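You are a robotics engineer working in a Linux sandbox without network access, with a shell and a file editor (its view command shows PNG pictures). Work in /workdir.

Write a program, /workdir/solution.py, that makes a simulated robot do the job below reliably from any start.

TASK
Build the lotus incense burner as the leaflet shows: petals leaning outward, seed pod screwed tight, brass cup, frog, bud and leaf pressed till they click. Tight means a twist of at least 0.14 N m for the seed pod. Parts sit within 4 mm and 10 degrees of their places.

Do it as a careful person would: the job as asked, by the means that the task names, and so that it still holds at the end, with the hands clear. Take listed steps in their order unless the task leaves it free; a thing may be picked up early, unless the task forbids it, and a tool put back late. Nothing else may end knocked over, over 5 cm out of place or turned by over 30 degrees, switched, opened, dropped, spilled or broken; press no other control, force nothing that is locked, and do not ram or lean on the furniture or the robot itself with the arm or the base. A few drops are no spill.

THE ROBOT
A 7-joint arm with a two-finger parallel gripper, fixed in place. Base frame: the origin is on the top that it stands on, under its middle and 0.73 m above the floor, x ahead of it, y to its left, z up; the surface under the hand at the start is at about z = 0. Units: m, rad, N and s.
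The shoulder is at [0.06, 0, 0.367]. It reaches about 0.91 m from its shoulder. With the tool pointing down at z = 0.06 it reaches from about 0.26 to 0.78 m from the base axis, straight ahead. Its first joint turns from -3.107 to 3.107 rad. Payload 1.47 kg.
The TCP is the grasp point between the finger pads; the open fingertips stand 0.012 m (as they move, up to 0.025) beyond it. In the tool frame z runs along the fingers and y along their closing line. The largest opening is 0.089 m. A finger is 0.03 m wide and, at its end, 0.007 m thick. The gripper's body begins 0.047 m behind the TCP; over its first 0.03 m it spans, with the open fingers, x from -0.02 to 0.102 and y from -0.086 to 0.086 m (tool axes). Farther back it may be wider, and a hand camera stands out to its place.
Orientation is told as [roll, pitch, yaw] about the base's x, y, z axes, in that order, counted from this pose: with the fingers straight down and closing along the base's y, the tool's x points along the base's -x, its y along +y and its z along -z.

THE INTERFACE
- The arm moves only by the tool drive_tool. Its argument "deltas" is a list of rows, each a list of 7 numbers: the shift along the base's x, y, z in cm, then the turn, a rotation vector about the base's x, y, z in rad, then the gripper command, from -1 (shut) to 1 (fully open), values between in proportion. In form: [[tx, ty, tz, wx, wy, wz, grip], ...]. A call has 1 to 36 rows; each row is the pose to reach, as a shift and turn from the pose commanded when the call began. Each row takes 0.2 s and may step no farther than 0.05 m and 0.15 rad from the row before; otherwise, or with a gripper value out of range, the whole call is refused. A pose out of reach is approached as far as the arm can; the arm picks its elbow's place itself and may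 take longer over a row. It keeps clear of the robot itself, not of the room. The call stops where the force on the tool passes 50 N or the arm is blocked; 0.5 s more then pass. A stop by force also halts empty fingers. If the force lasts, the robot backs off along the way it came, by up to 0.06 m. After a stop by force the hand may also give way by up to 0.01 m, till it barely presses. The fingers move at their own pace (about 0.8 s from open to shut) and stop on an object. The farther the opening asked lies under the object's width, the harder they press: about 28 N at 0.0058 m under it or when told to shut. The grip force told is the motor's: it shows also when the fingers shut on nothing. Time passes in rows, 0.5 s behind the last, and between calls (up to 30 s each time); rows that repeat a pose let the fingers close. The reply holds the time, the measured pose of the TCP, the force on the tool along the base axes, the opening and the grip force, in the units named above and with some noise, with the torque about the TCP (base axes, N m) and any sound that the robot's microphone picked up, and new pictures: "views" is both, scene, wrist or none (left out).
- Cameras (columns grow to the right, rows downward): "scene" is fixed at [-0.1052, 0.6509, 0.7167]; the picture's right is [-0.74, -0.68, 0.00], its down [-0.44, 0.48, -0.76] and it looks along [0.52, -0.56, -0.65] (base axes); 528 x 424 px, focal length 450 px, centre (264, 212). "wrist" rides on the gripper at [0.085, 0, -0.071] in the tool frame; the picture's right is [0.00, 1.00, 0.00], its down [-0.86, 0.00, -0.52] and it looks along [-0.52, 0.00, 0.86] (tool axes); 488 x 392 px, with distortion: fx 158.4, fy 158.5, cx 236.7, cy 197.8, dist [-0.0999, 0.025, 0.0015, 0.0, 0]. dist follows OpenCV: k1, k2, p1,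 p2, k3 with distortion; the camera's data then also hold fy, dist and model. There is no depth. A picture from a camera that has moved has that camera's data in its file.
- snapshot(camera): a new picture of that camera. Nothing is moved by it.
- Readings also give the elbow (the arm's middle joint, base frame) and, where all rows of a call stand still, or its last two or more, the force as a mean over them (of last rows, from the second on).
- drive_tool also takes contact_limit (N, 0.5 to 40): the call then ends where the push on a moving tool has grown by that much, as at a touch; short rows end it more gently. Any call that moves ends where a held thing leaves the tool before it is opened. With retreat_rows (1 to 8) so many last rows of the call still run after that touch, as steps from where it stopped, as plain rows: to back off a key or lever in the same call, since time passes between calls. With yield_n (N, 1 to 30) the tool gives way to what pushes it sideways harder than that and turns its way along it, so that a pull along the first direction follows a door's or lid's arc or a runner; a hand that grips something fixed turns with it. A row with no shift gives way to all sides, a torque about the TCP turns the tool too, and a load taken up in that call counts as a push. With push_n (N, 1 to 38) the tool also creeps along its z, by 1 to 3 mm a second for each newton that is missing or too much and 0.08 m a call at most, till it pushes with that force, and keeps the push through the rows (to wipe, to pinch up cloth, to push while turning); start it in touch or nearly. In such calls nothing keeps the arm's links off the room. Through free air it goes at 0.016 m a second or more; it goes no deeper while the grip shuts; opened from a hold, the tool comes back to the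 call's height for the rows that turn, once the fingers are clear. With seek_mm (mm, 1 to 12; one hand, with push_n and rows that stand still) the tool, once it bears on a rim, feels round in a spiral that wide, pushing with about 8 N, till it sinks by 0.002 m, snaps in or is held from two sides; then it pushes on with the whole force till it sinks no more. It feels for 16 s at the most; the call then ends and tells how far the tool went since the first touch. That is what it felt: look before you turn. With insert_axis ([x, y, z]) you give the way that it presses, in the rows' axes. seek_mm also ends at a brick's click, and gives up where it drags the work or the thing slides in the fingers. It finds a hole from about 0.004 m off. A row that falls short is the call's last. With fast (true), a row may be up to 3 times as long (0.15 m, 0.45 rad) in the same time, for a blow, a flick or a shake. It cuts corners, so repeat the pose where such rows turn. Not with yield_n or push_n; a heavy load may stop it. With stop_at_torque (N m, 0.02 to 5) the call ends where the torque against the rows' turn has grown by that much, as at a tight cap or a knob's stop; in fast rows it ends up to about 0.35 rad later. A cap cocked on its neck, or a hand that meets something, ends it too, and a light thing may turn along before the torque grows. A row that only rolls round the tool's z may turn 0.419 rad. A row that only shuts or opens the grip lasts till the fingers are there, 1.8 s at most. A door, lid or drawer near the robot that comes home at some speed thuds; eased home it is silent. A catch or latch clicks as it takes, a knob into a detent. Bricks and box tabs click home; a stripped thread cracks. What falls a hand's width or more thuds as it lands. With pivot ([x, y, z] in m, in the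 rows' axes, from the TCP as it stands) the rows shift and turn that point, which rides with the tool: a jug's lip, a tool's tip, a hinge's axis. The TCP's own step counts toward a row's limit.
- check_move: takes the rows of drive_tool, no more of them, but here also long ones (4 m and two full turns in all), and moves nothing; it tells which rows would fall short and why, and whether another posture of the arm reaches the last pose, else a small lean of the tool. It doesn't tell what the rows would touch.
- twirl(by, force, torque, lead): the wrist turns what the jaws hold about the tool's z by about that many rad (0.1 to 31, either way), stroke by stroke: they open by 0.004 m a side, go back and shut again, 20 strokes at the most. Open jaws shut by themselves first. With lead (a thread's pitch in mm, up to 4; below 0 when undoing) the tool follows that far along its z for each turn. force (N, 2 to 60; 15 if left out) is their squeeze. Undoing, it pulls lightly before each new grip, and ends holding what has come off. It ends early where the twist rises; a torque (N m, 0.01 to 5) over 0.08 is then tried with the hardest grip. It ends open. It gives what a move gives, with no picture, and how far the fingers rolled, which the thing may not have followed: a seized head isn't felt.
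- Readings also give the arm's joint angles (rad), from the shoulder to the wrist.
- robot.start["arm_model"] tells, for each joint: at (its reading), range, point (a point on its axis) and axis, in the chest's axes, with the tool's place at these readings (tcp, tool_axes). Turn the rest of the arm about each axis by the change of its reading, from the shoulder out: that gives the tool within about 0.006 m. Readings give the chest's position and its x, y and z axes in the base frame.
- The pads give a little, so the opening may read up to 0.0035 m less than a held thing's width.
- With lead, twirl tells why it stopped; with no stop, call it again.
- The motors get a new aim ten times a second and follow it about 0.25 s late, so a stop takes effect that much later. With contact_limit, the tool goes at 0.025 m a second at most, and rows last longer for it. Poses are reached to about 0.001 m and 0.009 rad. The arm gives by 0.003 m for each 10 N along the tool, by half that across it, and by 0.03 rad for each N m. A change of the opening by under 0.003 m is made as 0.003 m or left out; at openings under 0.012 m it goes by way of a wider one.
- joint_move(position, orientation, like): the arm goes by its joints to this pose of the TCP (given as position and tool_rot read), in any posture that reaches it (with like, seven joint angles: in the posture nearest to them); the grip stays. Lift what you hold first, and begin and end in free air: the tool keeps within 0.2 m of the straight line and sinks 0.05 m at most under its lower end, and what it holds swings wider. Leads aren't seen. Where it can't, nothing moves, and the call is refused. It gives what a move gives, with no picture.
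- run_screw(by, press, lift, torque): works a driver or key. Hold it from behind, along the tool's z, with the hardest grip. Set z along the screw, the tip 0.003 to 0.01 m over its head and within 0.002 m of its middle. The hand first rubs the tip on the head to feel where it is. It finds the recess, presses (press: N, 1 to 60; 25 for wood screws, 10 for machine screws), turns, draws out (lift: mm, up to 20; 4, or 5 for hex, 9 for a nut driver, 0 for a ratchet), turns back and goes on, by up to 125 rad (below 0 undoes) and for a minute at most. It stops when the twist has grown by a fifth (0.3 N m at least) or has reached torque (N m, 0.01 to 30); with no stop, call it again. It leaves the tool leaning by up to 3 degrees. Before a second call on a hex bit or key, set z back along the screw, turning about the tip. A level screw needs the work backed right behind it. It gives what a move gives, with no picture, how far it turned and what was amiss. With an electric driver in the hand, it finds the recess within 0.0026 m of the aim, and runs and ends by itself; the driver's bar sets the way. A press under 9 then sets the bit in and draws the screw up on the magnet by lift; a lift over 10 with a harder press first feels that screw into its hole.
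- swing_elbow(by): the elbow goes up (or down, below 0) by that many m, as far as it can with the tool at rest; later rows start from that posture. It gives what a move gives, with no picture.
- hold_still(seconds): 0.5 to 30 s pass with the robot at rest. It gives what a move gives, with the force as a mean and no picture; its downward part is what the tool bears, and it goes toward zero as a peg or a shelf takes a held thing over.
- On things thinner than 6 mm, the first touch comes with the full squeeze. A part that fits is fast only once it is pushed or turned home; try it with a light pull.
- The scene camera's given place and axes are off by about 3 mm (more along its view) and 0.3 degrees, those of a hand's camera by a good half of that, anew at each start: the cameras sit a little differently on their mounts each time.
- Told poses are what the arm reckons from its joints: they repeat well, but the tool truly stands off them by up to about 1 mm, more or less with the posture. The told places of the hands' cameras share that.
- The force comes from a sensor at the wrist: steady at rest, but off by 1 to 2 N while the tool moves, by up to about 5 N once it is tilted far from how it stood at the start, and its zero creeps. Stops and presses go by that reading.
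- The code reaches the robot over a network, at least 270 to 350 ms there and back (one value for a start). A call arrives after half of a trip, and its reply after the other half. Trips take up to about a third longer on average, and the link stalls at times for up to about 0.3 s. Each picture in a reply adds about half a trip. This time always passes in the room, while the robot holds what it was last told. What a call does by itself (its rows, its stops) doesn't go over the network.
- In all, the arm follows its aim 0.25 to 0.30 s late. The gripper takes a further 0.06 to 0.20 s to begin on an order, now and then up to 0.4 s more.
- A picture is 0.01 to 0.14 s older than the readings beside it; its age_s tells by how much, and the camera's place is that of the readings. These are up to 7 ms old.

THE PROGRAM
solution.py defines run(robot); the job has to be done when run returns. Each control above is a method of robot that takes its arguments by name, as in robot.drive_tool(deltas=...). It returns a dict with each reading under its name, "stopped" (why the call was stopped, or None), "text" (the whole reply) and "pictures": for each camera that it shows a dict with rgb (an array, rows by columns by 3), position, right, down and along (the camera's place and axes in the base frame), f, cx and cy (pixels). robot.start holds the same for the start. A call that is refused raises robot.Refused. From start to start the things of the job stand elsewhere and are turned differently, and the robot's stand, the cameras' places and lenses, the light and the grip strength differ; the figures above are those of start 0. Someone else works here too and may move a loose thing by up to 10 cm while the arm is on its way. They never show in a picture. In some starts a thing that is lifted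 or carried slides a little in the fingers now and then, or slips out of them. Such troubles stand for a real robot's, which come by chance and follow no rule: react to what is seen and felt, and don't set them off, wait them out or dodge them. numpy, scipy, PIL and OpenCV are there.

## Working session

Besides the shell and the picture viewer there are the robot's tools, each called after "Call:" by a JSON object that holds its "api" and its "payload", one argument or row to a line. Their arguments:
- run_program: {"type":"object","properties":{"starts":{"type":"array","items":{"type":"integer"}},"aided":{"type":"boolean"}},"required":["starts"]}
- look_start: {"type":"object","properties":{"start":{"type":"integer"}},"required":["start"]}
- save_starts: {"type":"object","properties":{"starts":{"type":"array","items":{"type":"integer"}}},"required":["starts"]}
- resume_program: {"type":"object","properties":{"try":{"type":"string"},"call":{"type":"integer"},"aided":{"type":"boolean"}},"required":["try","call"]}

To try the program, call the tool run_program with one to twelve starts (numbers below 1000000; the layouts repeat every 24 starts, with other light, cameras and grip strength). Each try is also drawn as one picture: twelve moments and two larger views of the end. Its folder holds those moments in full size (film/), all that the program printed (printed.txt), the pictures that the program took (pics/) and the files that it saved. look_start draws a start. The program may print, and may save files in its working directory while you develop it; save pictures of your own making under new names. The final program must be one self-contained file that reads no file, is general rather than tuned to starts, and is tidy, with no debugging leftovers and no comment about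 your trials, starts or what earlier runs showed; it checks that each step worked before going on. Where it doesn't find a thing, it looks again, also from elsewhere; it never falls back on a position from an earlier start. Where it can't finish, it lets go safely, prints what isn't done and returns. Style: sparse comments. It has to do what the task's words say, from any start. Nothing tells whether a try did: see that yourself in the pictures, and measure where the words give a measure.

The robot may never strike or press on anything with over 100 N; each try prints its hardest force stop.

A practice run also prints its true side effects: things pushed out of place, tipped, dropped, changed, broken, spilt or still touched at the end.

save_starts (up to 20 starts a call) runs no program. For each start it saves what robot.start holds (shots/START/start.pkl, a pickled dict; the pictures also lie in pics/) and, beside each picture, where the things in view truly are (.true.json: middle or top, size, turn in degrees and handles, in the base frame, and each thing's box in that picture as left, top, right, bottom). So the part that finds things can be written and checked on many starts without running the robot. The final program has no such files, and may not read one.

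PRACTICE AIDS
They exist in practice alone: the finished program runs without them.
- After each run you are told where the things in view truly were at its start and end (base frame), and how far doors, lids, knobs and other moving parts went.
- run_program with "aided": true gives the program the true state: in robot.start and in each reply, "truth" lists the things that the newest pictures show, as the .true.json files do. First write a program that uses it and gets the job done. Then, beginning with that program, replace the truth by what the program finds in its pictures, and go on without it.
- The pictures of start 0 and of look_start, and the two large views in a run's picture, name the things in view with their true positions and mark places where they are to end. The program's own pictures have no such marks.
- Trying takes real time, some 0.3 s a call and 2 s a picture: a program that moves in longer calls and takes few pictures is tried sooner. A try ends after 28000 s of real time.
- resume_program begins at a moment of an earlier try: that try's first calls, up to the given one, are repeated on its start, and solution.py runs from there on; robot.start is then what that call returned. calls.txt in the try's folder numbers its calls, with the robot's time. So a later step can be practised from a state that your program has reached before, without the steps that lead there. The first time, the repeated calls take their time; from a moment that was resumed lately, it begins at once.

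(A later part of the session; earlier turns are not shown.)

View /workdir/view/s0.png

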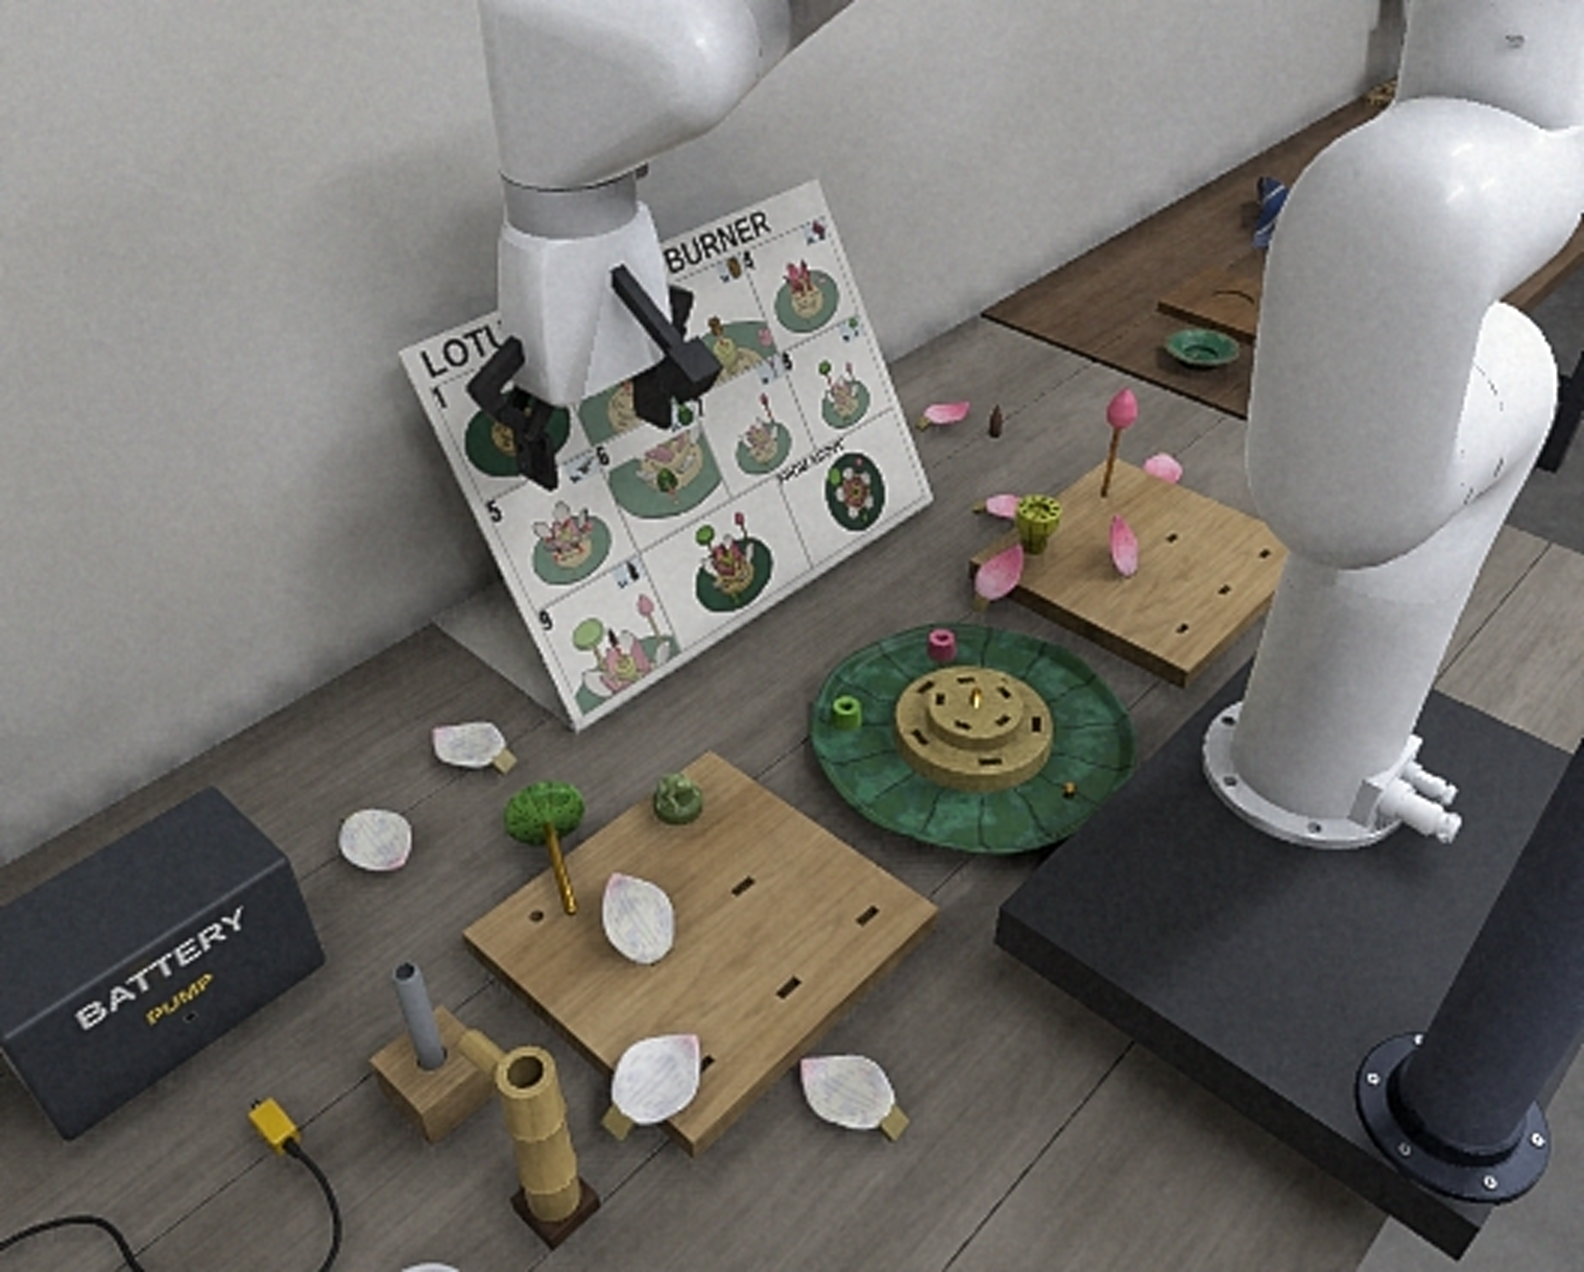

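View /workdir/view/sc0.png

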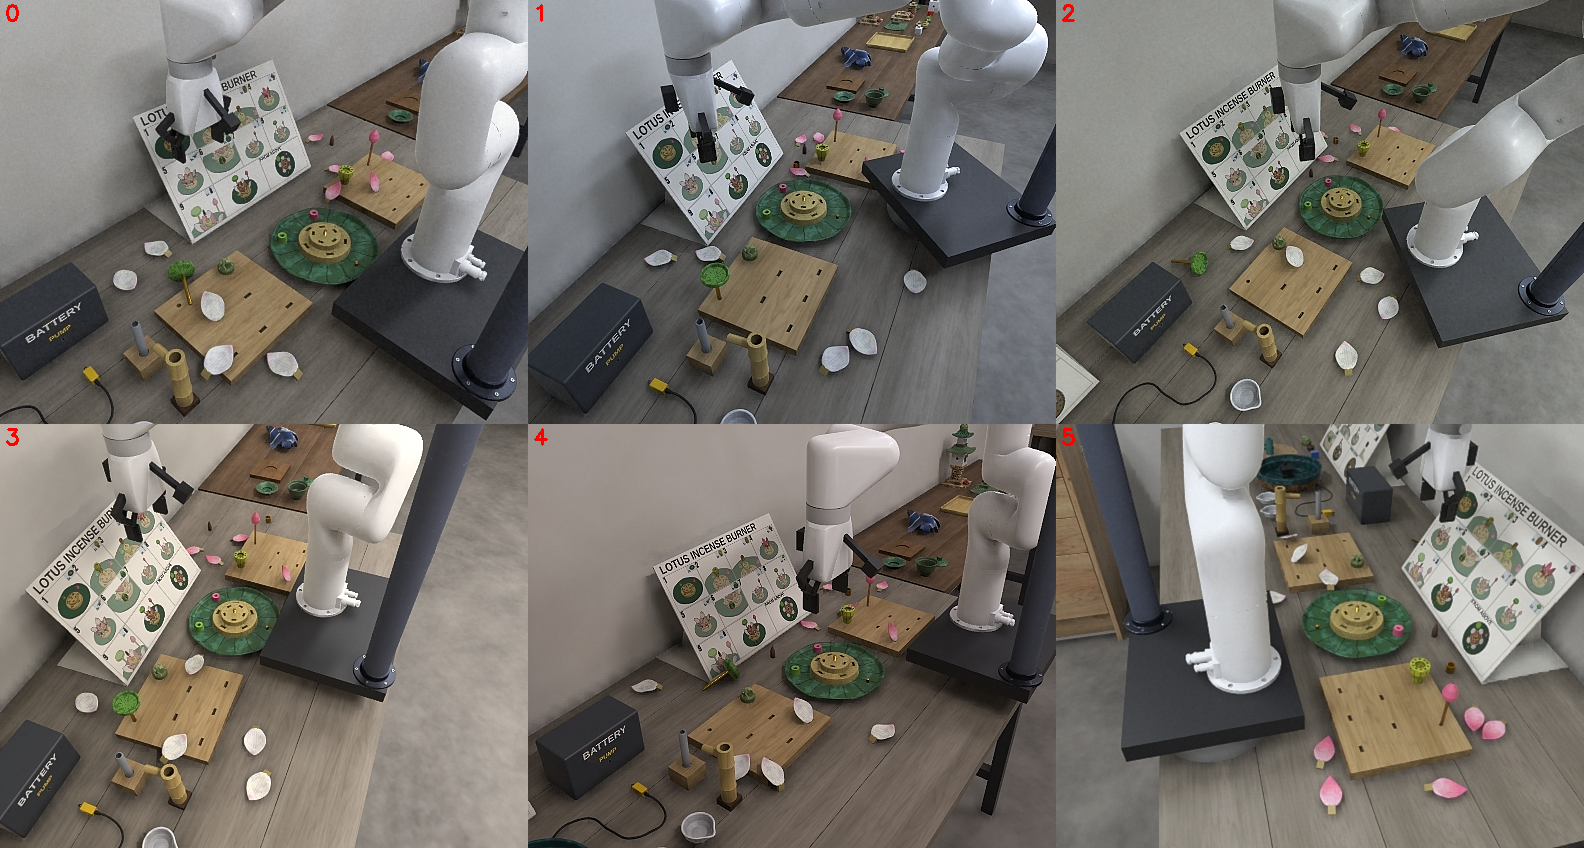

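View /workdir/view/sc1.png

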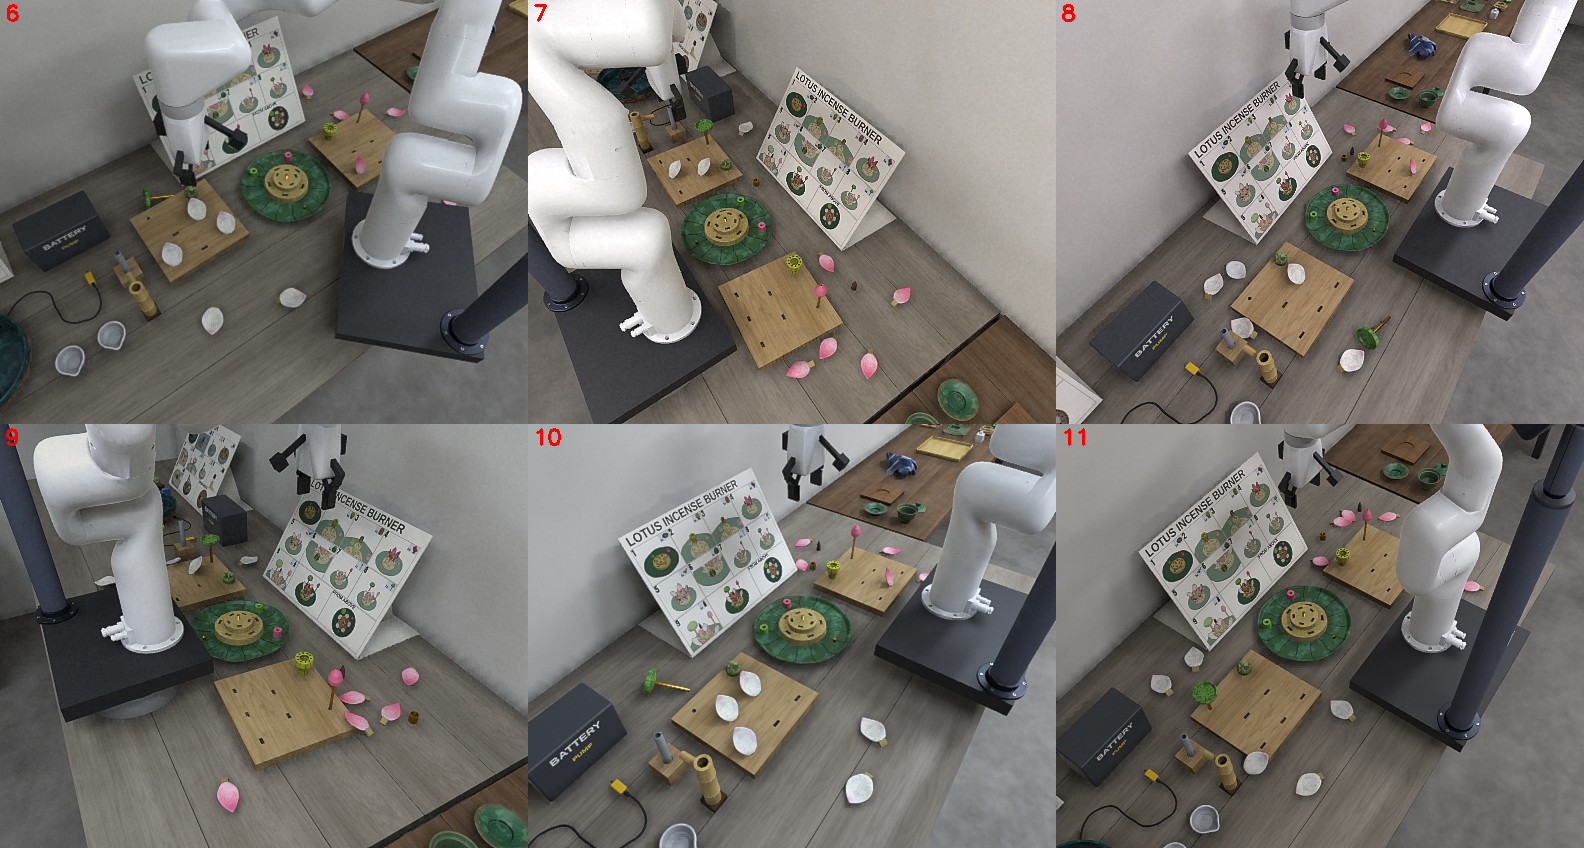

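View /workdir/view/sc2.png

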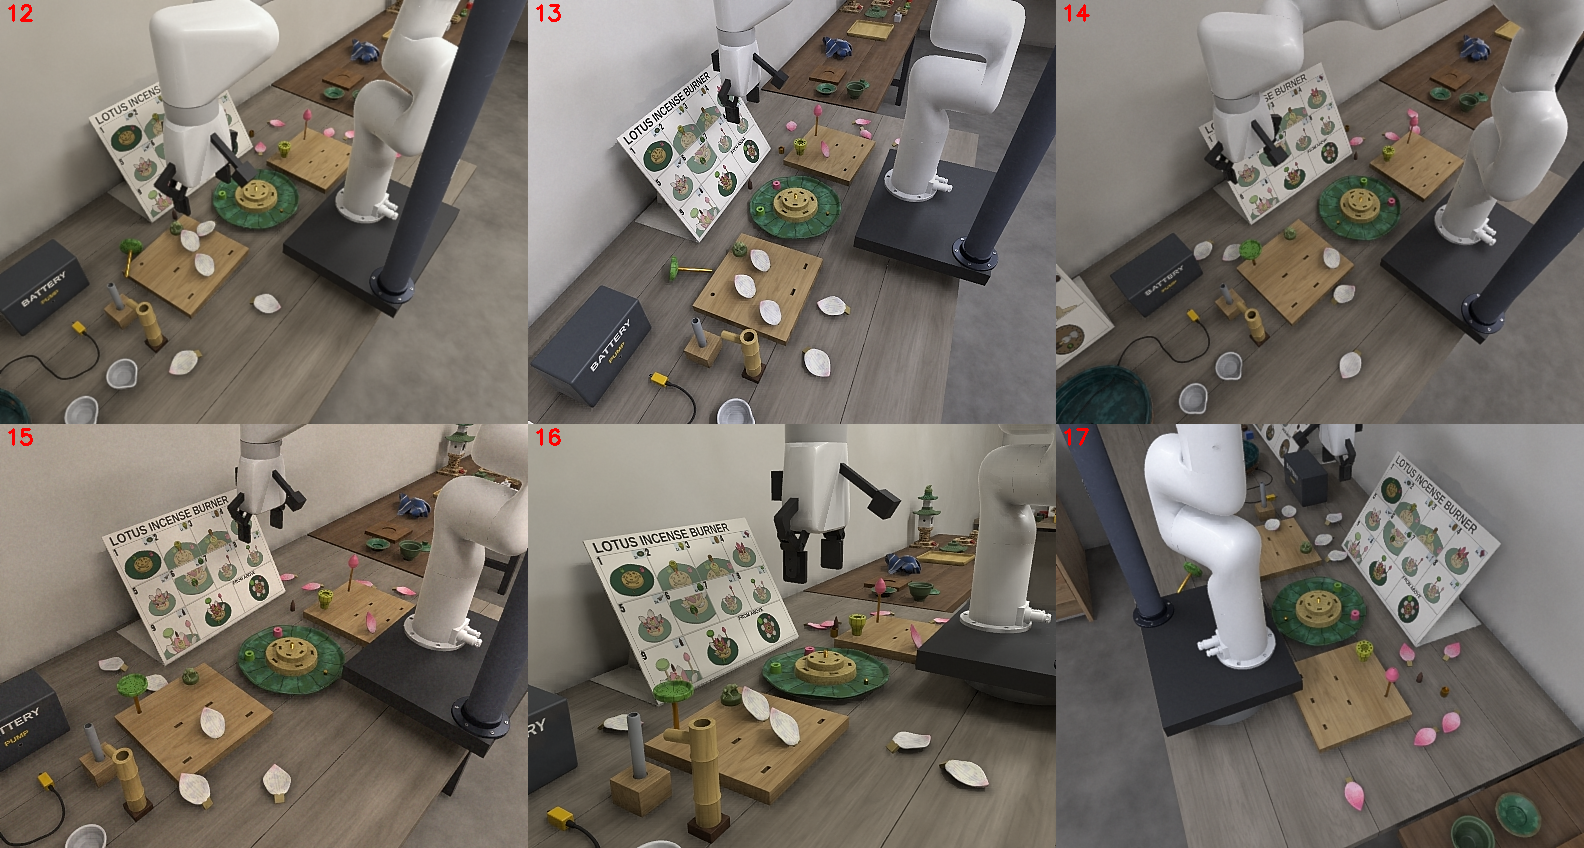

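View /workdir/view/sc3.png

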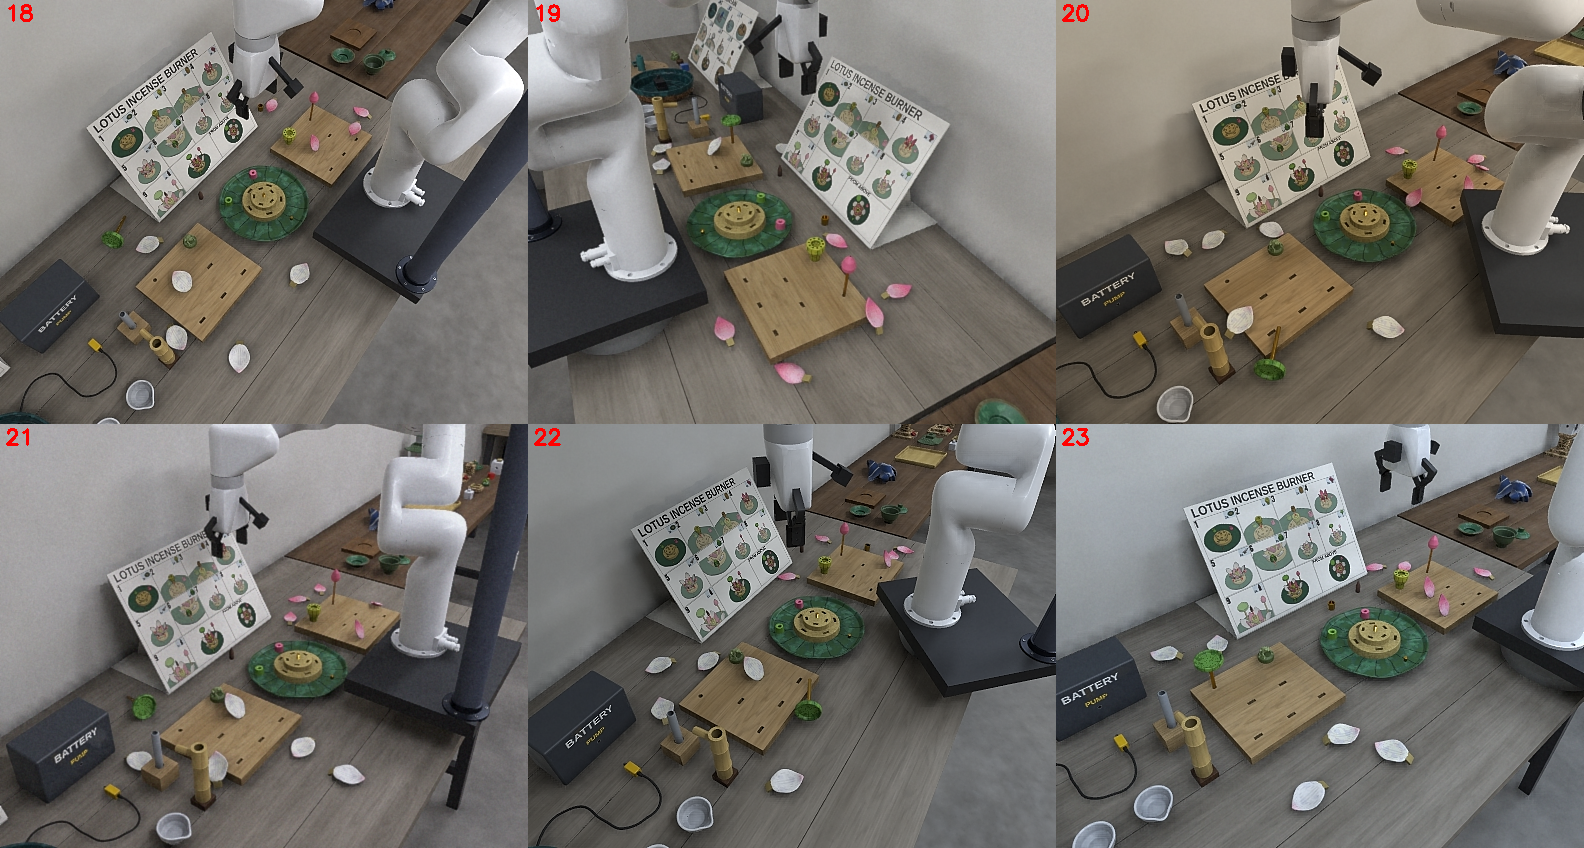

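```bash
cd /workdir; python3 -c "
import json, numpy as np
for s in range(24):
    T={}
    for c in ('scene','wrist'):
        for t in json.load(open(f'shots/{s}/pics/000_{c}.true.json'))['things']:
            T[(t['name'],tuple(t['centre']))]=t
    print('--',s,len(T))
    for k in sorted(T):
        t=T[k]
        n=t['name'].replace('large white petal','W').replace('small pink petal','P').replace('lotus ','').replace('burner ','').replace('incense ','')
        print('%s(%d,%d,%d y%d t%d)'%(n,*[round(x*1000) for x in t['centre']],t['yaw'],t['tilt']),end=' ')
    print()
"
```

```text
-- 0 16
frog(383,240,36 y-90 t0) cone(528,-327,17 y-54 t0) W(158,318,6 y6 t52) W(238,396,24 y-74 t46) W(321,332,37 y0 t2) W(525,394,6 y175 t52) W(549,294,6 y15 t52) bud(378,-288,66 y-90 t3) leaf(406,329,26 y152 t88) leaf dish(285,35,28 y-92 t0) seed pod(378,-175,41 y90 t0) P(308,-201,39 y0 t2) P(369,-376,5 y119 t69) P(374,-119,22 y-92 t35) P(439,-228,5 y-142 t69) P(584,-316,5 y-101 t69) 
-- 1 16
brass cup(251,-299,10 y49 t0) frog(476,5,36 y-135 t0) cone(201,-360,17 y-137 t0) W(170,183,6 y58 t52) W(339,270,6 y107 t52) W(401,286,6 y-156 t52) W(556,-42,6 y-34 t52) W(662,-69,6 y-16 t52) leaflet(478,-292,133 y-134 t0) bud(99,-365,66 y-135 t3) leaf(564,93,50 y-135 t0) leaf dish(305,-109,28 y-131 t0) seed pod(179,-285,41 y45 t0) P(128,-423,5 y75 t69) P(186,-429,5 y-131 t69) P(254,-269,5 y-52 t69) 
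-- 2 16
brass cup(155,-530,10 y-6 t0) frog(405,-137,36 y-135 t0) cone(269,-388,17 y-58 t0) W(186,83,6 y48 t52) W(201,-5,6 y176 t52) W(311,173,6 y-98 t52) W(374,-80,37 y-45 t2) W(502,-173,6 y-178 t52) bud(14,-510,66 y-135 t3) leaf(639,-139,15 y-64 t74) leaf dish(213,-242,28 y-135 t0) seed pod(94,-430,41 y45 t0) P(-56,-546,5 y131 t69) P(71,-582,5 y-73 t69) P(202,-580,5 y-38 t69) P(202,-451,5 y-19 t69) 
-- 3 16
brass cup(339,-380,10 y132 t0) frog(356,292,36 y-86 t0) cone(499,-272,17 y-110 t0) W(50,448,6 y79 t52) W(93,361,6 y108 t52) W(237,444,24 y-93 t46) W(292,240,24 y109 t46) W(479,411,6 y161 t52) bud(328,-238,66 y-90 t3) leaf(348,416,50 y-86 t0) leaf dish(265,67,28 y-88 t0) seed pod(328,-125,41 y90 t0) P(188,-117,39 y0 t2) P(385,-250,14 y-171 t52) P(421,-137,5 y-13 t69) P(500,-153,5 y34 t69) 
-- 4 16
brass cup(476,-92,10 y60 t0) cone(457,303,17 y-66 t0) W(93,402,6 y-105 t52) W(197,642,25 y1 t23) W(246,471,37 y0 t2) W(263,668,21 y-87 t29) W(615,580,6 y38 t52) bud(378,-38,66 y-90 t3) leaf(493,467,16 y-25 t74) leaf dish(292,275,28 y-85 t0) seed pod(378,75,41 y90 t0) P(238,83,39 y0 t2) P(415,-191,5 y-77 t69) P(419,8,18 y-145 t44) P(465,128,5 y-4 t69) P(541,-92,5 y-139 t69) 
-- 5 16
brass cup(459,1,10 y54 t0) frog(383,390,36 y-90 t0) cone(473,110,17 y-137 t0) W(152,317,6 y-3 t52) W(241,560,23 y-83 t20) W(246,445,37 y0 t2) W(295,338,24 y100 t46) bud(378,-138,66 y-90 t3) leaf(583,463,15 y62 t74) leaf dish(319,182,28 y-90 t0) seed pod(378,-25,41 y90 t0) P(161,-215,5 y78 t69) P(170,-134,5 y62 t69) P(340,-247,5 y-17 t69) P(450,-123,5 y-120 t69) P(471,-157,5 y-154 t69) 
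-- 6 16
frog(530,-110,36 y-134 t0) W(235,122,6 y-162 t52) W(397,200,6 y100 t52) W(418,-29,37 y-44 t2) W(498,-54,37 y-44 t2) W(521,78,37 y-44 t2) bud(118,-450,66 y-135 t3) leaf(604,-92,15 y173 t74) leaf dish(294,-191,28 y-139 t0) petal rack(510,-15,10 y-134 t0) seed pod(199,-371,41 y45 t0) P(-132,-220,5 y-62 t69) P(11,-525,5 y-168 t69) P(106,-265,39 y-45 t2) P(170,-484,5 y172 t69) P(281,-573,5 y-76 t69) 
-- 7 16
brass cup(439,296,10 y78 t0) cone(453,-130,17 y-156 t0) W(100,390,6 y51 t52) W(106,508,6 y102 t52) W(259,449,37 y-1 t2) W(333,411,37 y-1 t2) W(541,530,6 y31 t52) bud(345,-130,66 y-96 t3) leaf(396,517,50 y-91 t0) leaf dish(287,198,28 y-90 t0) seed pod(356,-17,41 y84 t0) P(235,-215,4 y167 t113) P(312,-211,5 y-162 t69) P(361,-289,5 y-138 t69) P(442,-36,5 y-97 t69) P(531,-211,5 y8 t69) 
-- 8 16
brass cup(450,-83,10 y-180 t0) cone(443,-122,17 y-107 t0) W(108,453,6 y-112 t52) W(321,358,37 y0 t2) W(352,527,6 y-9 t53) W(470,420,6 y173 t52) W(485,484,6 y-72 t52) bud(378,-188,66 y-90 t3) leaf(93,358,16 y-102 t74) leaf dish(319,119,28 y-92 t0) seed pod(378,-75,41 y90 t0) P(238,-135,39 y0 t2) P(292,-375,5 y-87 t69) P(325,-267,5 y24 t69) P(405,-295,5 y29 t69) P(511,-221,5 y-28 t69) 
-- 9 16
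brass cup(446,-364,10 y-101 t0) frog(333,240,36 y-90 t0) cone(397,-200,17 y-138 t0) W(40,418,6 y165 t52) W(232,416,21 y-66 t25) W(271,332,37 y0 t2) W(441,343,6 y12 t52) bud(311,-281,66 y-94 t3) leaf(333,365,50 y-90 t0) leaf dish(269,40,28 y-93 t0) seed pod(319,-168,41 y86 t0) P(67,-347,5 y-101 t69) P(335,-333,24 y127 t66) P(379,-266,5 y152 t69) P(418,-332,5 y21 t69) P(524,-269,5 y-141 t69) 
-- 10 16
brass cup(458,-50,10 y80 t0) cone(495,-142,17 y17 t0) W(32,463,6 y86 t52) W(65,345,6 y-24 t52) W(246,519,37 y0 t2) W(321,408,37 y0 t2) W(321,482,37 y0 t2) bud(378,-138,66 y-90 t3) leaf(475,496,15 y-113 t74) leaf dish(340,184,28 y-85 t0) seed pod(378,-25,41 y90 t0) P(169,-190,5 y-118 t69) P(238,-85,39 y0 t2) P(310,-254,5 y-144 t69) P(491,-43,5 y136 t69) P(551,-143,5 y71 t69) 
-- 11 16
brass cup(486,-189,10 y-150 t0) cone(462,-347,17 y110 t0) W(97,429,6 y71 t52) W(136,243,6 y-7 t52) W(215,461,22 y-101 t31) W(510,329,6 y-43 t52) W(525,428,6 y-10 t52) bud(378,-238,66 y-90 t3) leaf(383,415,50 y-90 t0) leaf dish(352,91,28 y-87 t0) seed pod(378,-125,41 y90 t0) P(57,-263,5 y24 t69) P(375,-368,5 y47 t69) P(436,-103,14 y178 t52) P(476,-306,5 y163 t69) P(478,-270,5 y-130 t70) 
-- 12 16
brass cup(539,-166,10 y45 t0) frog(412,291,36 y-86 t0) cone(465,251,17 y58 t0) W(110,315,6 y-160 t52) W(154,520,6 y75 t52) W(272,336,37 y4 t2) W(349,304,37 y4 t2) W(356,242,24 y113 t46) bud(378,-238,66 y-90 t3) leaf(429,430,25 y128 t88) leaf dish(336,65,28 y-90 t0) seed pod(378,-125,41 y90 t0) P(282,-367,5 y-98 t69) P(344,-333,5 y102 t69) P(470,-126,5 y-52 t69) P(515,-270,5 y-163 t69) 
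-- 13 16
brass cup(459,-128,10 y37 t0) cone(473,59,17 y79 t0) W(131,465,6 y149 t52) W(139,339,6 y8 t52) W(246,419,37 y0 t2) W(321,308,37 y0 t2) W(321,382,37 y0 t2) bud(383,-233,66 y-96 t3) leaf(462,374,15 y-114 t74) leaf dish(325,89,28 y-88 t0) seed pod(394,-120,41 y84 t0) P(127,-320,5 y-129 t69) P(244,-326,4 y132 t113) P(274,-386,5 y-152 t69) P(322,-139,39 y-6 t2) P(485,-273,5 y110 t69) 
-- 14 16
brass cup(578,-156,10 y61 t0) frog(383,290,36 y-90 t0) cone(463,-73,17 y6 t0) W(42,423,6 y101 t52) W(166,311,6 y-98 t52) W(246,271,37 y0 t2) W(458,428,6 y87 t52) W(521,481,6 y107 t52) bud(378,-238,66 y-90 t3) leaf(383,415,50 y-90 t0) leaf dish(318,76,28 y178 t0) seed pod(378,-125,41 y90 t0) P(409,-323,5 y142 t69) P(446,-237,5 y-164 t69) P(463,-385,5 y-27 t69) P(514,-135,5 y76 t69) 
-- 15 16
frog(390,388,36 y-91 t0) cone(422,22,17 y-35 t0) W(101,441,6 y-41 t52) W(185,547,16 y2 t33) W(254,446,37 y-1 t2) W(451,441,6 y-153 t52) W(567,469,6 y26 t52) bud(354,-135,66 y-89 t3) leaf(392,513,50 y-91 t0) leaf dish(290,183,28 y-83 t0) seed pod(353,-22,41 y91 t0) P(213,-15,39 y1 t2) P(253,-258,5 y-169 t69) P(352,-215,5 y5 t69) P(454,-102,5 y57 t69) P(542,-92,5 y62 t69) 
-- 16 16
brass cup(412,-35,10 y-87 t0) cone(432,-84,17 y-35 t0) W(13,376,6 y157 t52) W(100,338,6 y-127 t52) W(246,445,37 y0 t2) W(321,408,37 y0 t2) W(498,517,6 y-152 t52) bud(345,-135,66 y-92 t3) leaf(383,515,50 y-90 t0) leaf dish(320,183,28 y-96 t0) seed pod(349,-22,41 y88 t0) P(210,-9,39 y-2 t2) P(227,-267,5 y-132 t69) P(380,-250,5 y35 t69) P(456,-101,6 y68 t67) P(477,-67,5 y148 t70) 
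-- 17 16
brass cup(434,-219,10 y-27 t0) cone(403,-167,17 y-80 t0) W(282,487,24 y-77 t46) W(362,561,6 y-107 t52) W(407,381,6 y-163 t52) W(410,297,6 y2 t52) W(479,469,6 y25 t52) bud(307,-187,66 y-91 t3) leaf(-13,347,16 y-137 t74) leaf dish(277,115,28 y-91 t0) seed pod(308,-74,41 y90 t0) P(154,-343,5 y-95 t69) P(342,-294,5 y-168 t69) P(409,-285,5 y-149 t69) P(415,-93,5 y71 t69) P(518,-126,5 y26 t69) 
-- 18 16
brass cup(533,-92,10 y35 t0) cone(461,265,17 y36 t0) W(113,528,6 y127 t52) W(119,289,6 y-86 t52) W(253,581,6 y161 t52) W(321,482,37 y0 t2) W(468,453,6 y63 t52) bud(378,-138,66 y-90 t3) leaf(560,469,15 y-24 t74) leaf dish(313,178,28 y-88 t0) seed pod(378,-25,41 y90 t0) P(146,-222,5 y107 t69) P(252,-184,24 y128 t66) P(275,-270,5 y-3 t69) P(308,-51,39 y0 t2) P(515,-126,5 y110 t69) 
-- 19 16
brass cup(464,32,10 y64 t0) frog(391,319,36 y-93 t0) cone(459,257,17 y-134 t0) W(188,435,6 y67 t52) W(211,523,6 y25 t52) W(335,415,37 y-3 t2) W(524,367,6 y-81 t52) bud(378,-188,66 y-90 t3) leaf(398,444,50 y-93 t0) leaf dish(288,113,28 y-91 t0) seed pod(378,-75,41 y90 t0) P(154,-148,5 y90 t69) P(224,-275,4 y127 t113) P(401,-250,22 y99 t38) P(453,-34,5 y-71 t69) P(484,-213,5 y-4 t69) 
-- 20 16
brass cup(352,-465,10 y-175 t0) cone(459,-205,17 y57 t0) W(316,175,6 y171 t52) W(570,-70,6 y157 t52) W(590,188,24 y-106 t46) W(693,-32,6 y58 t52) W(769,-2,6 y-25 t52) bud(156,-348,66 y-136 t3) leaf(518,240,26 y-93 t88) leaf dish(352,-98,28 y-135 t0) seed pod(237,-269,41 y45 t0) P(34,-377,5 y30 t69) P(36,-316,21 y56 t36) P(96,-211,39 y-45 t2) P(231,-180,21 y-131 t37) P(254,-403,5 y1 t69) 
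-- 21 16
brass cup(606,-138,10 y-139 t0) cone(470,173,17 y-73 t0) W(44,374,6 y-166 t52) W(152,354,6 y87 t52) W(250,512,22 y-66 t29) W(321,358,37 y0 t2) W(400,569,6 y-177 t52) bud(378,-188,66 y-90 t3) leaf(531,445,15 y19 t74) leaf dish(302,132,28 y-82 t0) seed pod(378,-75,41 y90 t0) P(238,-67,39 y0 t2) P(274,-253,20 y98 t38) P(450,-72,5 y-60 t69) P(467,-270,5 y-50 t69) P(487,-179,5 y39 t69) 
-- 22 16
brass cup(34,-438,10 y178 t0) cone(241,-476,17 y-177 t0) W(470,281,6 y-178 t52) W(480,26,37 y-45 t2) W(574,-54,6 y46 t52) W(679,66,6 y-78 t52) W(683,-66,6 y19 t52) bud(134,-400,66 y-135 t3) leaf(380,114,25 y171 t88) leaf dish(299,-107,28 y-131 t0) seed pod(214,-320,41 y45 t0) P(-76,-402,5 y139 t69) P(-27,-375,5 y-109 t69) P(25,-312,39 y-45 t2) P(154,-529,5 y-53 t69) P(316,-344,5 y-12 t69) 
-- 23 16
brass cup(250,-444,10 y26 t0) cone(148,-454,17 y37 t0) W(457,-55,6 y-69 t52) W(500,-141,6 y159 t52) W(538,-501,6 y-119 t52) W(621,-87,6 y0 t52) W(638,-548,6 y-47 t52) bud(-38,-378,66 y180 t3) leaf(615,-383,50 y-180 t0) leaf dish(270,-281,28 y-177 t0) seed pod(75,-378,41 y0 t0) P(-167,-287,5 y-94 t69) P(-32,-451,5 y28 t69) P(33,-503,5 y-29 t69) P(49,-308,39 y-90 t2) P(83,-238,39 y-90 t2) 
```

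```bash
cd /workdir; python3 -c "
import json
seen=set()
for s in range(24):
    for c in ('scene','wrist'):
        for t in json.load(open(f'shots/{s}/pics/000_{c}.true.json'))['things']:
            k=(t['name'],tuple(t['size']))
            if k not in seen: seen.add(k); print(s,t)
"
mkdir -p dev
cat > dev/base.py <<'EOF'
import numpy as np, cv2, pickle, json
from scipy.spatial.transform import Rotation as Rot
R0=np.diag([-1.,1.,-1.])
def toolR(r): return Rot.from_euler('xyz',r['tool_rot']).as_matrix()@R0
def rot(v): return Rot.from_rotvec(v).as_matrix()
class Arm:
    def __init__(s,robot):
        s.r=robot; s.last=robot.start; s.p=np.array(robot.start['position'],float); s.R=toolR(robot.start); s.g=1.0; s.n=0
    def go(s,p=None,R=None,g=None,views=None,step=0.04,hold=1,**kw):
        p=s.p if p is None else np.array(p,float); R=s.R if R is None else R; g=s.g if g is None else g
        w=Rot.from_matrix(R@s.R.T).as_rotvec(); d=p-s.p
        n=max(1,int(np.ceil(max(np.linalg.norm(d)/step,np.linalg.norm(w)/0.13))))
        if n>34:
            s.go(s.p+d/2,rot(w/2)@s.R,g,step=step); return s.go(p,R,g,views,step,hold,**kw)
        rows=[list(d*100*min(k,n)/n)+list(w*min(k,n)/n)+[g] for k in range(1,n+1+hold)]
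        if views: kw['views']=views
        r=s.r.drive_tool(deltas=[[float(x) for x in q] for q in rows],**kw)
        s.last=r; s.g=g
        if r['stopped']:
            print('STOP',r['stopped']); s.p=np.array(r['position']); s.R=toolR(r)
        else: s.p=p; s.R=R
        e=np.linalg.norm(np.array(r['position'])-p)
        if e>0.002: print('short',e,r['text'])
        return r
    def keep(s,r,name):
        pickle.dump({k:v for k,v in r.items()},open(f'{name}.pkl','wb'))
CAMP=np.array([0.085,0,-0.071]); CAMR=np.array([[0,1,0],[-0.8555,0,-0.5178],[-0.5178,0,0.8555]]).T
def cam_pose(eye,at,up):
    eye=np.array(eye,float); a=np.array(at)-eye; a/=np.linalg.norm(a)
    d=np.array(up,float); d-=a*(d@a); d/=np.linalg.norm(d)
    C=np.stack([np.cross(d,a),d,a],1)
    R=C@CAMR.T
    R=Rot.from_matrix(R).as_matrix()
    return eye-R@CAMP,R
EOF
cat dev/base.py > solution.py; cat >> solution.py <<'EOF'
def run(robot):
    A=Arm(robot)
    print(robot.start['truth'])
    r=A.go([0.40,0.06,0.25],views='both'); A.keep(r,'a0'); print(r['text'])
    for t in r['truth']['things'] if isinstance(r['truth'],dict) else r['truth']: print(t)
    R=rot([0,-0.6,0])@R0
    r=A.go([0.44,0.06,0.2],R,views='both'); A.keep(r,'a1'); print(r['text'])
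    for t in r['truth']['things'] if isinstance(r['truth'],dict) else r['truth']: print(t)
EOF
```

```text
0 {'name': 'lotus leaf dish', 'centre': [0.285, 0.035, 0.028], 'size': [0.24, 0.24, 0.055], 'yaw': -92.0, 'tilt': 0, 'foot_top_z': [0.0, 0.055], 'box': [270, 207, 379, 285]}
0 {'name': 'small pink petal', 'centre': [0.374, -0.119, 0.022], 'size': [0.024, 0.034, 0.064], 'yaw': -92.0, 'tilt': 35, 'foot_top_z': [-0.011, 0.055], 'box': [324, 182, 341, 205]}
0 {'name': 'large white petal', 'centre': [0.238, 0.396, 0.024], 'size': [0.041, 0.046, 0.06], 'yaw': -74.0, 'tilt': 46, 'foot_top_z': [-0.015, 0.064], 'box': [200, 345, 233, 380]}
0 {'name': 'incense cone', 'centre': [0.528, -0.327, 0.017], 'size': [0.013, 0.013, 0.034], 'yaw': -54.0, 'tilt': 0, 'foot_top_z': [0.0, 0.034], 'box': [329, 135, 334, 146]}
0 {'name': 'seed pod', 'centre': [0.378, -0.175, 0.041], 'size': [0.037, 0.037, 0.042], 'yaw': 90.0, 'tilt': 0, 'foot_top_z': [0.02, 0.062], 'box': [338, 165, 354, 185]}
0 {'name': 'lotus bud', 'centre': [0.378, -0.288, 0.066], 'size': [0.026, 0.026, 0.123], 'yaw': -90.0, 'tilt': 3, 'foot_top_z': [0.003, 0.128], 'box': [367, 129, 379, 166]}
0 {'name': 'lotus leaf', 'centre': [0.406, 0.329, 0.026], 'size': [0.054, 0.054, 0.091], 'yaw': 152.0, 'tilt': 88, 'foot_top_z': [-0.003, 0.054], 'box': [168, 260, 195, 305]}
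0 {'name': 'burner frog', 'centre': [0.383, 0.24, 0.036], 'size': [0.034, 0.034, 0.033], 'yaw': -90.0, 'tilt': 0, 'foot_top_z': [0.02, 0.053], 'box': [217, 258, 234, 275]}
1 {'name': 'brass incense cup', 'centre': [0.251, -0.299, 0.01], 'size': [0.018, 0.018, 0.019], 'yaw': 49.0, 'tilt': 0, 'foot_top_z': [0.0, 0.019], 'box': [265, 161, 272, 168]}
1 {'name': 'leaflet', 'centre': [0.478, -0.292, 0.133], 'size': [0.42, 0.193, 0.265], 'yaw': -134.0, 'tilt': 0, 'foot_top_z': [0.0, 0.265], 'box': [97, 60, 255, 247]}
6 {'name': 'petal rack', 'centre': [0.51, -0.015, 0.01], 'size': [0.22, 0.21, 0.02], 'yaw': -134.0, 'tilt': 0, 'foot_top_z': [0.0, 0.02], 'box': [130, 179, 250, 285]}
```

Call:
{"api": "run_program", "payload": {
  "starts": [0],
  "aided": true
}}

```text
start 0: the program ran to its end; ended at 5 s after 2 calls; force stops 0; side effects: none; picture: runs/004_start0/film.png
truly, at the start (base frame, m): lotus leaf dish middle [0.285, 0.035, 0.028], turned -92.0 degrees; small pink petal middle [0.374, -0.119, 0.022], turned -92.0 degrees; small pink petal middle [0.584, -0.316, 0.005], turned -101.0 degrees; small pink petal middle [0.369, -0.376, 0.005], turned 119.0 degrees; small pink petal middle [0.308, -0.201, 0.039], turned 0.0 degrees; small pink petal middle [0.439, -0.228, 0.005], turned -142.0 degrees; large white petal middle [0.238, 0.396, 0.024], turned -74.0 degrees; large white petal middle [0.158, 0.318, 0.006], turned 6.0 degrees; large white petal middle [0.549, 0.294, 0.006], turned 15.0 degrees; large white petal middle [0.321, 0.332, 0.037], turned 0.0 degrees; large white petal middle [0.525, 0.394, 0.006], turned 175.0 degrees; incense cone middle [0.528, -0.327, 0.017], turned -54.0 degrees; seed pod middle [0.378, -0.175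, 0.041], turned 90.0 degrees; lotus bud middle [0.378, -0.288, 0.066], turned -90.0 degrees; lotus leaf middle [0.406, 0.329, 0.026], turned 152.0 degrees; burner frog middle [0.383, 0.24, 0.036], turned -90.0 degrees
truly, at the end (base frame, m): lotus leaf dish middle [0.285, 0.035, 0.028], turned -92.0 degrees; small pink petal middle [0.374, -0.119, 0.022], turned -92.0 degrees; small pink petal middle [0.584, -0.316, 0.005], turned -101.0 degrees; small pink petal middle [0.369, -0.376, 0.005], turned 119.0 degrees; small pink petal middle [0.308, -0.201, 0.039], turned 0.0 degrees; small pink petal middle [0.439, -0.228, 0.005], turned -142.0 degrees; large white petal middle [0.238, 0.396, 0.024], turned -74.0 degrees; large white petal middle [0.158, 0.318, 0.006], turned 6.0 degrees; large white petal middle [0.549, 0.294, 0.006], turned 15.0 degrees; large white petal middle [0.321, 0.332, 0.037], turned 0.0 degrees; large white petal middle [0.525, 0.394, 0.006], turned 175.0 degrees; incense cone middle [0.528, -0.327, 0.017], turned -54.0 degrees; seed pod middle [0.378, -0.175, 0.041], turned 90.0 degrees; lotus bud middle [0.378, -0.288, 0.066], turned -90.0 degrees; lotus leaf middle [0.406, 0.329, 0.026], turned 152.0 degrees; burner frog middle [0.383, 0.24, 0.036], turned -90.0 degrees
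ow a turn about the tool's z of: [6.283, -1.571]
chest position: [-0.0001, 0.0, 0.3672]
chest axes: [[1.0, 0.0, 0.0], [0.0, 1.0, 0.0], [0.0, 0.0, 1.0]]
{'name': 'lotus leaf dish', 'centre': [0.285, 0.035, 0.028], 'size': [0.24, 0.24, 0.055], 'yaw': -92.0, 'tilt': 0, 'foot_top_z': [0.0, 0.055]}
{'name': 'small pink petal', 'centre': [0.374, -0.119, 0.022], 'size': [0.024, 0.034, 0.064], 'yaw': -92.0, 'tilt': 35, 'foot_top_z': [-0.011, 0.055]}
{'name': 'small pink petal', 'centre': [0.584, -0.316, 0.005], 'size': [0.024, 0.034, 0.064], 'yaw': -101.0, 'tilt': 69, 'foot_top_z': [-0.018, 0.028]}
{'name': 'small pink petal', 'centre': [0.369, -0.376, 0.005], 'size': [0.024, 0.034, 0.064], 'yaw': 119.0, 'tilt': 69, 'foot_top_z': [-0.018, 0.028]}
{'name': 'small pink petal', 'centre': [0.308, -0.201, 0.039], 'size': [0.024, 0.034, 0.064], 'yaw': 0.0, 'tilt': 2, 'foot_top_z': [0.007, 0.071]}
{'name': 'small pink petal', 'centre': [0.439, -0.228, 0.005], 'size': [0.024, 0.034, 0.064], 'yaw': -142.0, 'tilt': 69, 'foot_top_z': [-0.018, 0.028]}
{'name': 'large white petal', 'centre': [0.238, 0.396, 0.024], 'size': [0.041, 0.046, 0.06], 'yaw': -74.0, 'tilt': 46, 'foot_top_z': [-0.015, 0.064]}
{'name': 'large white petal', 'centre': [0.158, 0.318, 0.006], 'size': [0.041, 0.046, 0.06], 'yaw': 6.0, 'tilt': 52, 'foot_top_z': [-0.029, 0.041]}
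{'name': 'large white petal', 'centre': [0.549, 0.294, 0.006], 'size': [0.041, 0.046, 0.06], 'yaw': 15.0, 'tilt': 52, 'foot_top_z': [-0.029, 0.041]}
{'name': 'large white petal', 'centre': [0.321, 0.332, 0.037], 'size': [0.041, 0.046, 0.06], 'yaw': 0.0, 'tilt': 2, 'foot_top_z': [0.006, 0.067]}
{'name': 'large white petal', 'centre': [0.525, 0.394, 0.006], 'size': [0.041, 0.046, 0.06], 'yaw': 175.0, 'tilt': 52, 'foot_top_z': [-0.029, 0.041]}
{'name': 'incense cone', 'centre': [0.528, -0.327, 0.017], 'size': [0.013, 0.013, 0.034], 'yaw': -54.0, 'tilt': 0, 'foot_top_z': [0.0, 0.034]}
{'name': 'seed pod', 'centre': [0.378, -0.175, 0.041], 'size': [0.037, 0.037, 0.042], 'yaw': 90.0, 'tilt': 0, 'foot_top_z': [0.02, 0.062]}
{'name': 'lotus bud', 'centre': [0.378, -0.288, 0.066], 'size': [0.026, 0.026, 0.123], 'yaw': -90.0, 'tilt': 3, 'foot_top_z': [0.003, 0.128]}
{'name': 'lotus leaf', 'centre': [0.406, 0.329, 0.026], 'size': [0.054, 0.054, 0.091], 'yaw': 152.0, 'tilt': 88, 'foot_top_z': [-0.003, 0.054]}
{'name': 'burner frog', 'centre': [0.383, 0.24, 0.036], 'size': [0.034, 0.034, 0.033], 'yaw': -90.0, 'tilt': 0, 'foot_top_z': [0.02, 0.053]}
```

```bash
cd /workdir; ls -R runs/004_start0; cat runs/004_start0/calls.txt; grep -v "^{" runs/004_start0/printed.txt | cut -c1-600 | tail -32
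```

```text
runs/004_start0:
a0.pkl
a1.pkl
calls.txt
film
film.png
pics
printed.txt
solution.py

runs/004_start0/film:
00_0s.png
01_0s.png
02_2s.png
03_2s.png
04_2s.png
05_2s.png
06_4s.png
07_4s.png
08_4s.png
09_4s.png
10_5s.png
11_5s.png

runs/004_start0/pics:
000_scene.json
000_scene.png
000_wrist.json
000_wrist.png
001_scene.json
001_scene.png
001_wrist.json
001_wrist.png
002_scene.json
002_scene.png
002_wrist.json
002_wrist.png
1 1.7 s drive_tool
2 4.1 s drive_tool
[{'name': 'lotus leaf dish', 'centre': [0.285, 0.035, 0.028], 'size': [0.24, 0.24, 0.055], 'yaw': -92.0, 'tilt': 0, 'foot_top_z': [0.0, 0.055]}, {'name': 'small pink petal', 'centre': [0.374, -0.119, 0.022], 'size': [0.024, 0.034, 0.064], 'yaw': -92.0, 'tilt': 35, 'foot_top_z': [-0.011, 0.055]}, {'name': 'small pink petal', 'centre': [0.584, -0.316, 0.005], 'size': [0.024, 0.034, 0.064], 'yaw': -101.0, 'tilt': 69, 'foot_top_z': [-0.018, 0.028]}, {'name': 'small pink petal', 'centre': [0.369, -0.376, 0.005], 'size': [0.024, 0.034, 0.064], 'yaw': 119.0, 'tilt': 69, 'foot_top_z': [-0.018, 0.028]}
t: 1.7
position: [0.4, 0.0602, 0.2503]
tool_rot: [0.0, -0.002, -0.002]
contact_force: [0.1, 0.0, -0.1]
torque: [0.01, 0.02, 0.01]
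grip_width: 0.0889
grasp_force: 0.0
joint angles: [-0.133, -0.33, 0.304, 2.597, 0.129, 0.864, -3.068]
elbow: [0.015, 0.0218, 0.66]
joints allow a turn about the tool's z of: [6.283, 0.0]
chest position: [-0.0001, 0.0, 0.3672]
chest axes: [[1.0, 0.0, 0.0], [0.0, 1.0, 0.0], [0.0, 0.0, 1.0]]
t: 4.1
position: [0.4402, 0.06, 0.2006]
tool_rot: [-0.003, -0.595, 0.0]
contact_force: [1.2, 0.6, 0.0]
torque: [-0.09, 0.14, -0.06]
grip_width: 0.0889
grasp_force: 0.0
joint angles: [-0.597, -0.237, 0.787, 2.983, -0.15, -0.26, -2.759]
elbow: [0.054, 0.0488, 0.661]
joints allow a turn about the tool's z of: [6.283, -1.571]
chest position: [-0.0001, 0.0, 0.3672]
chest axes: [[1.0, 0.0, 0.0], [0.0, 1.0, 0.0], [0.0, 0.0, 1.0]]
```

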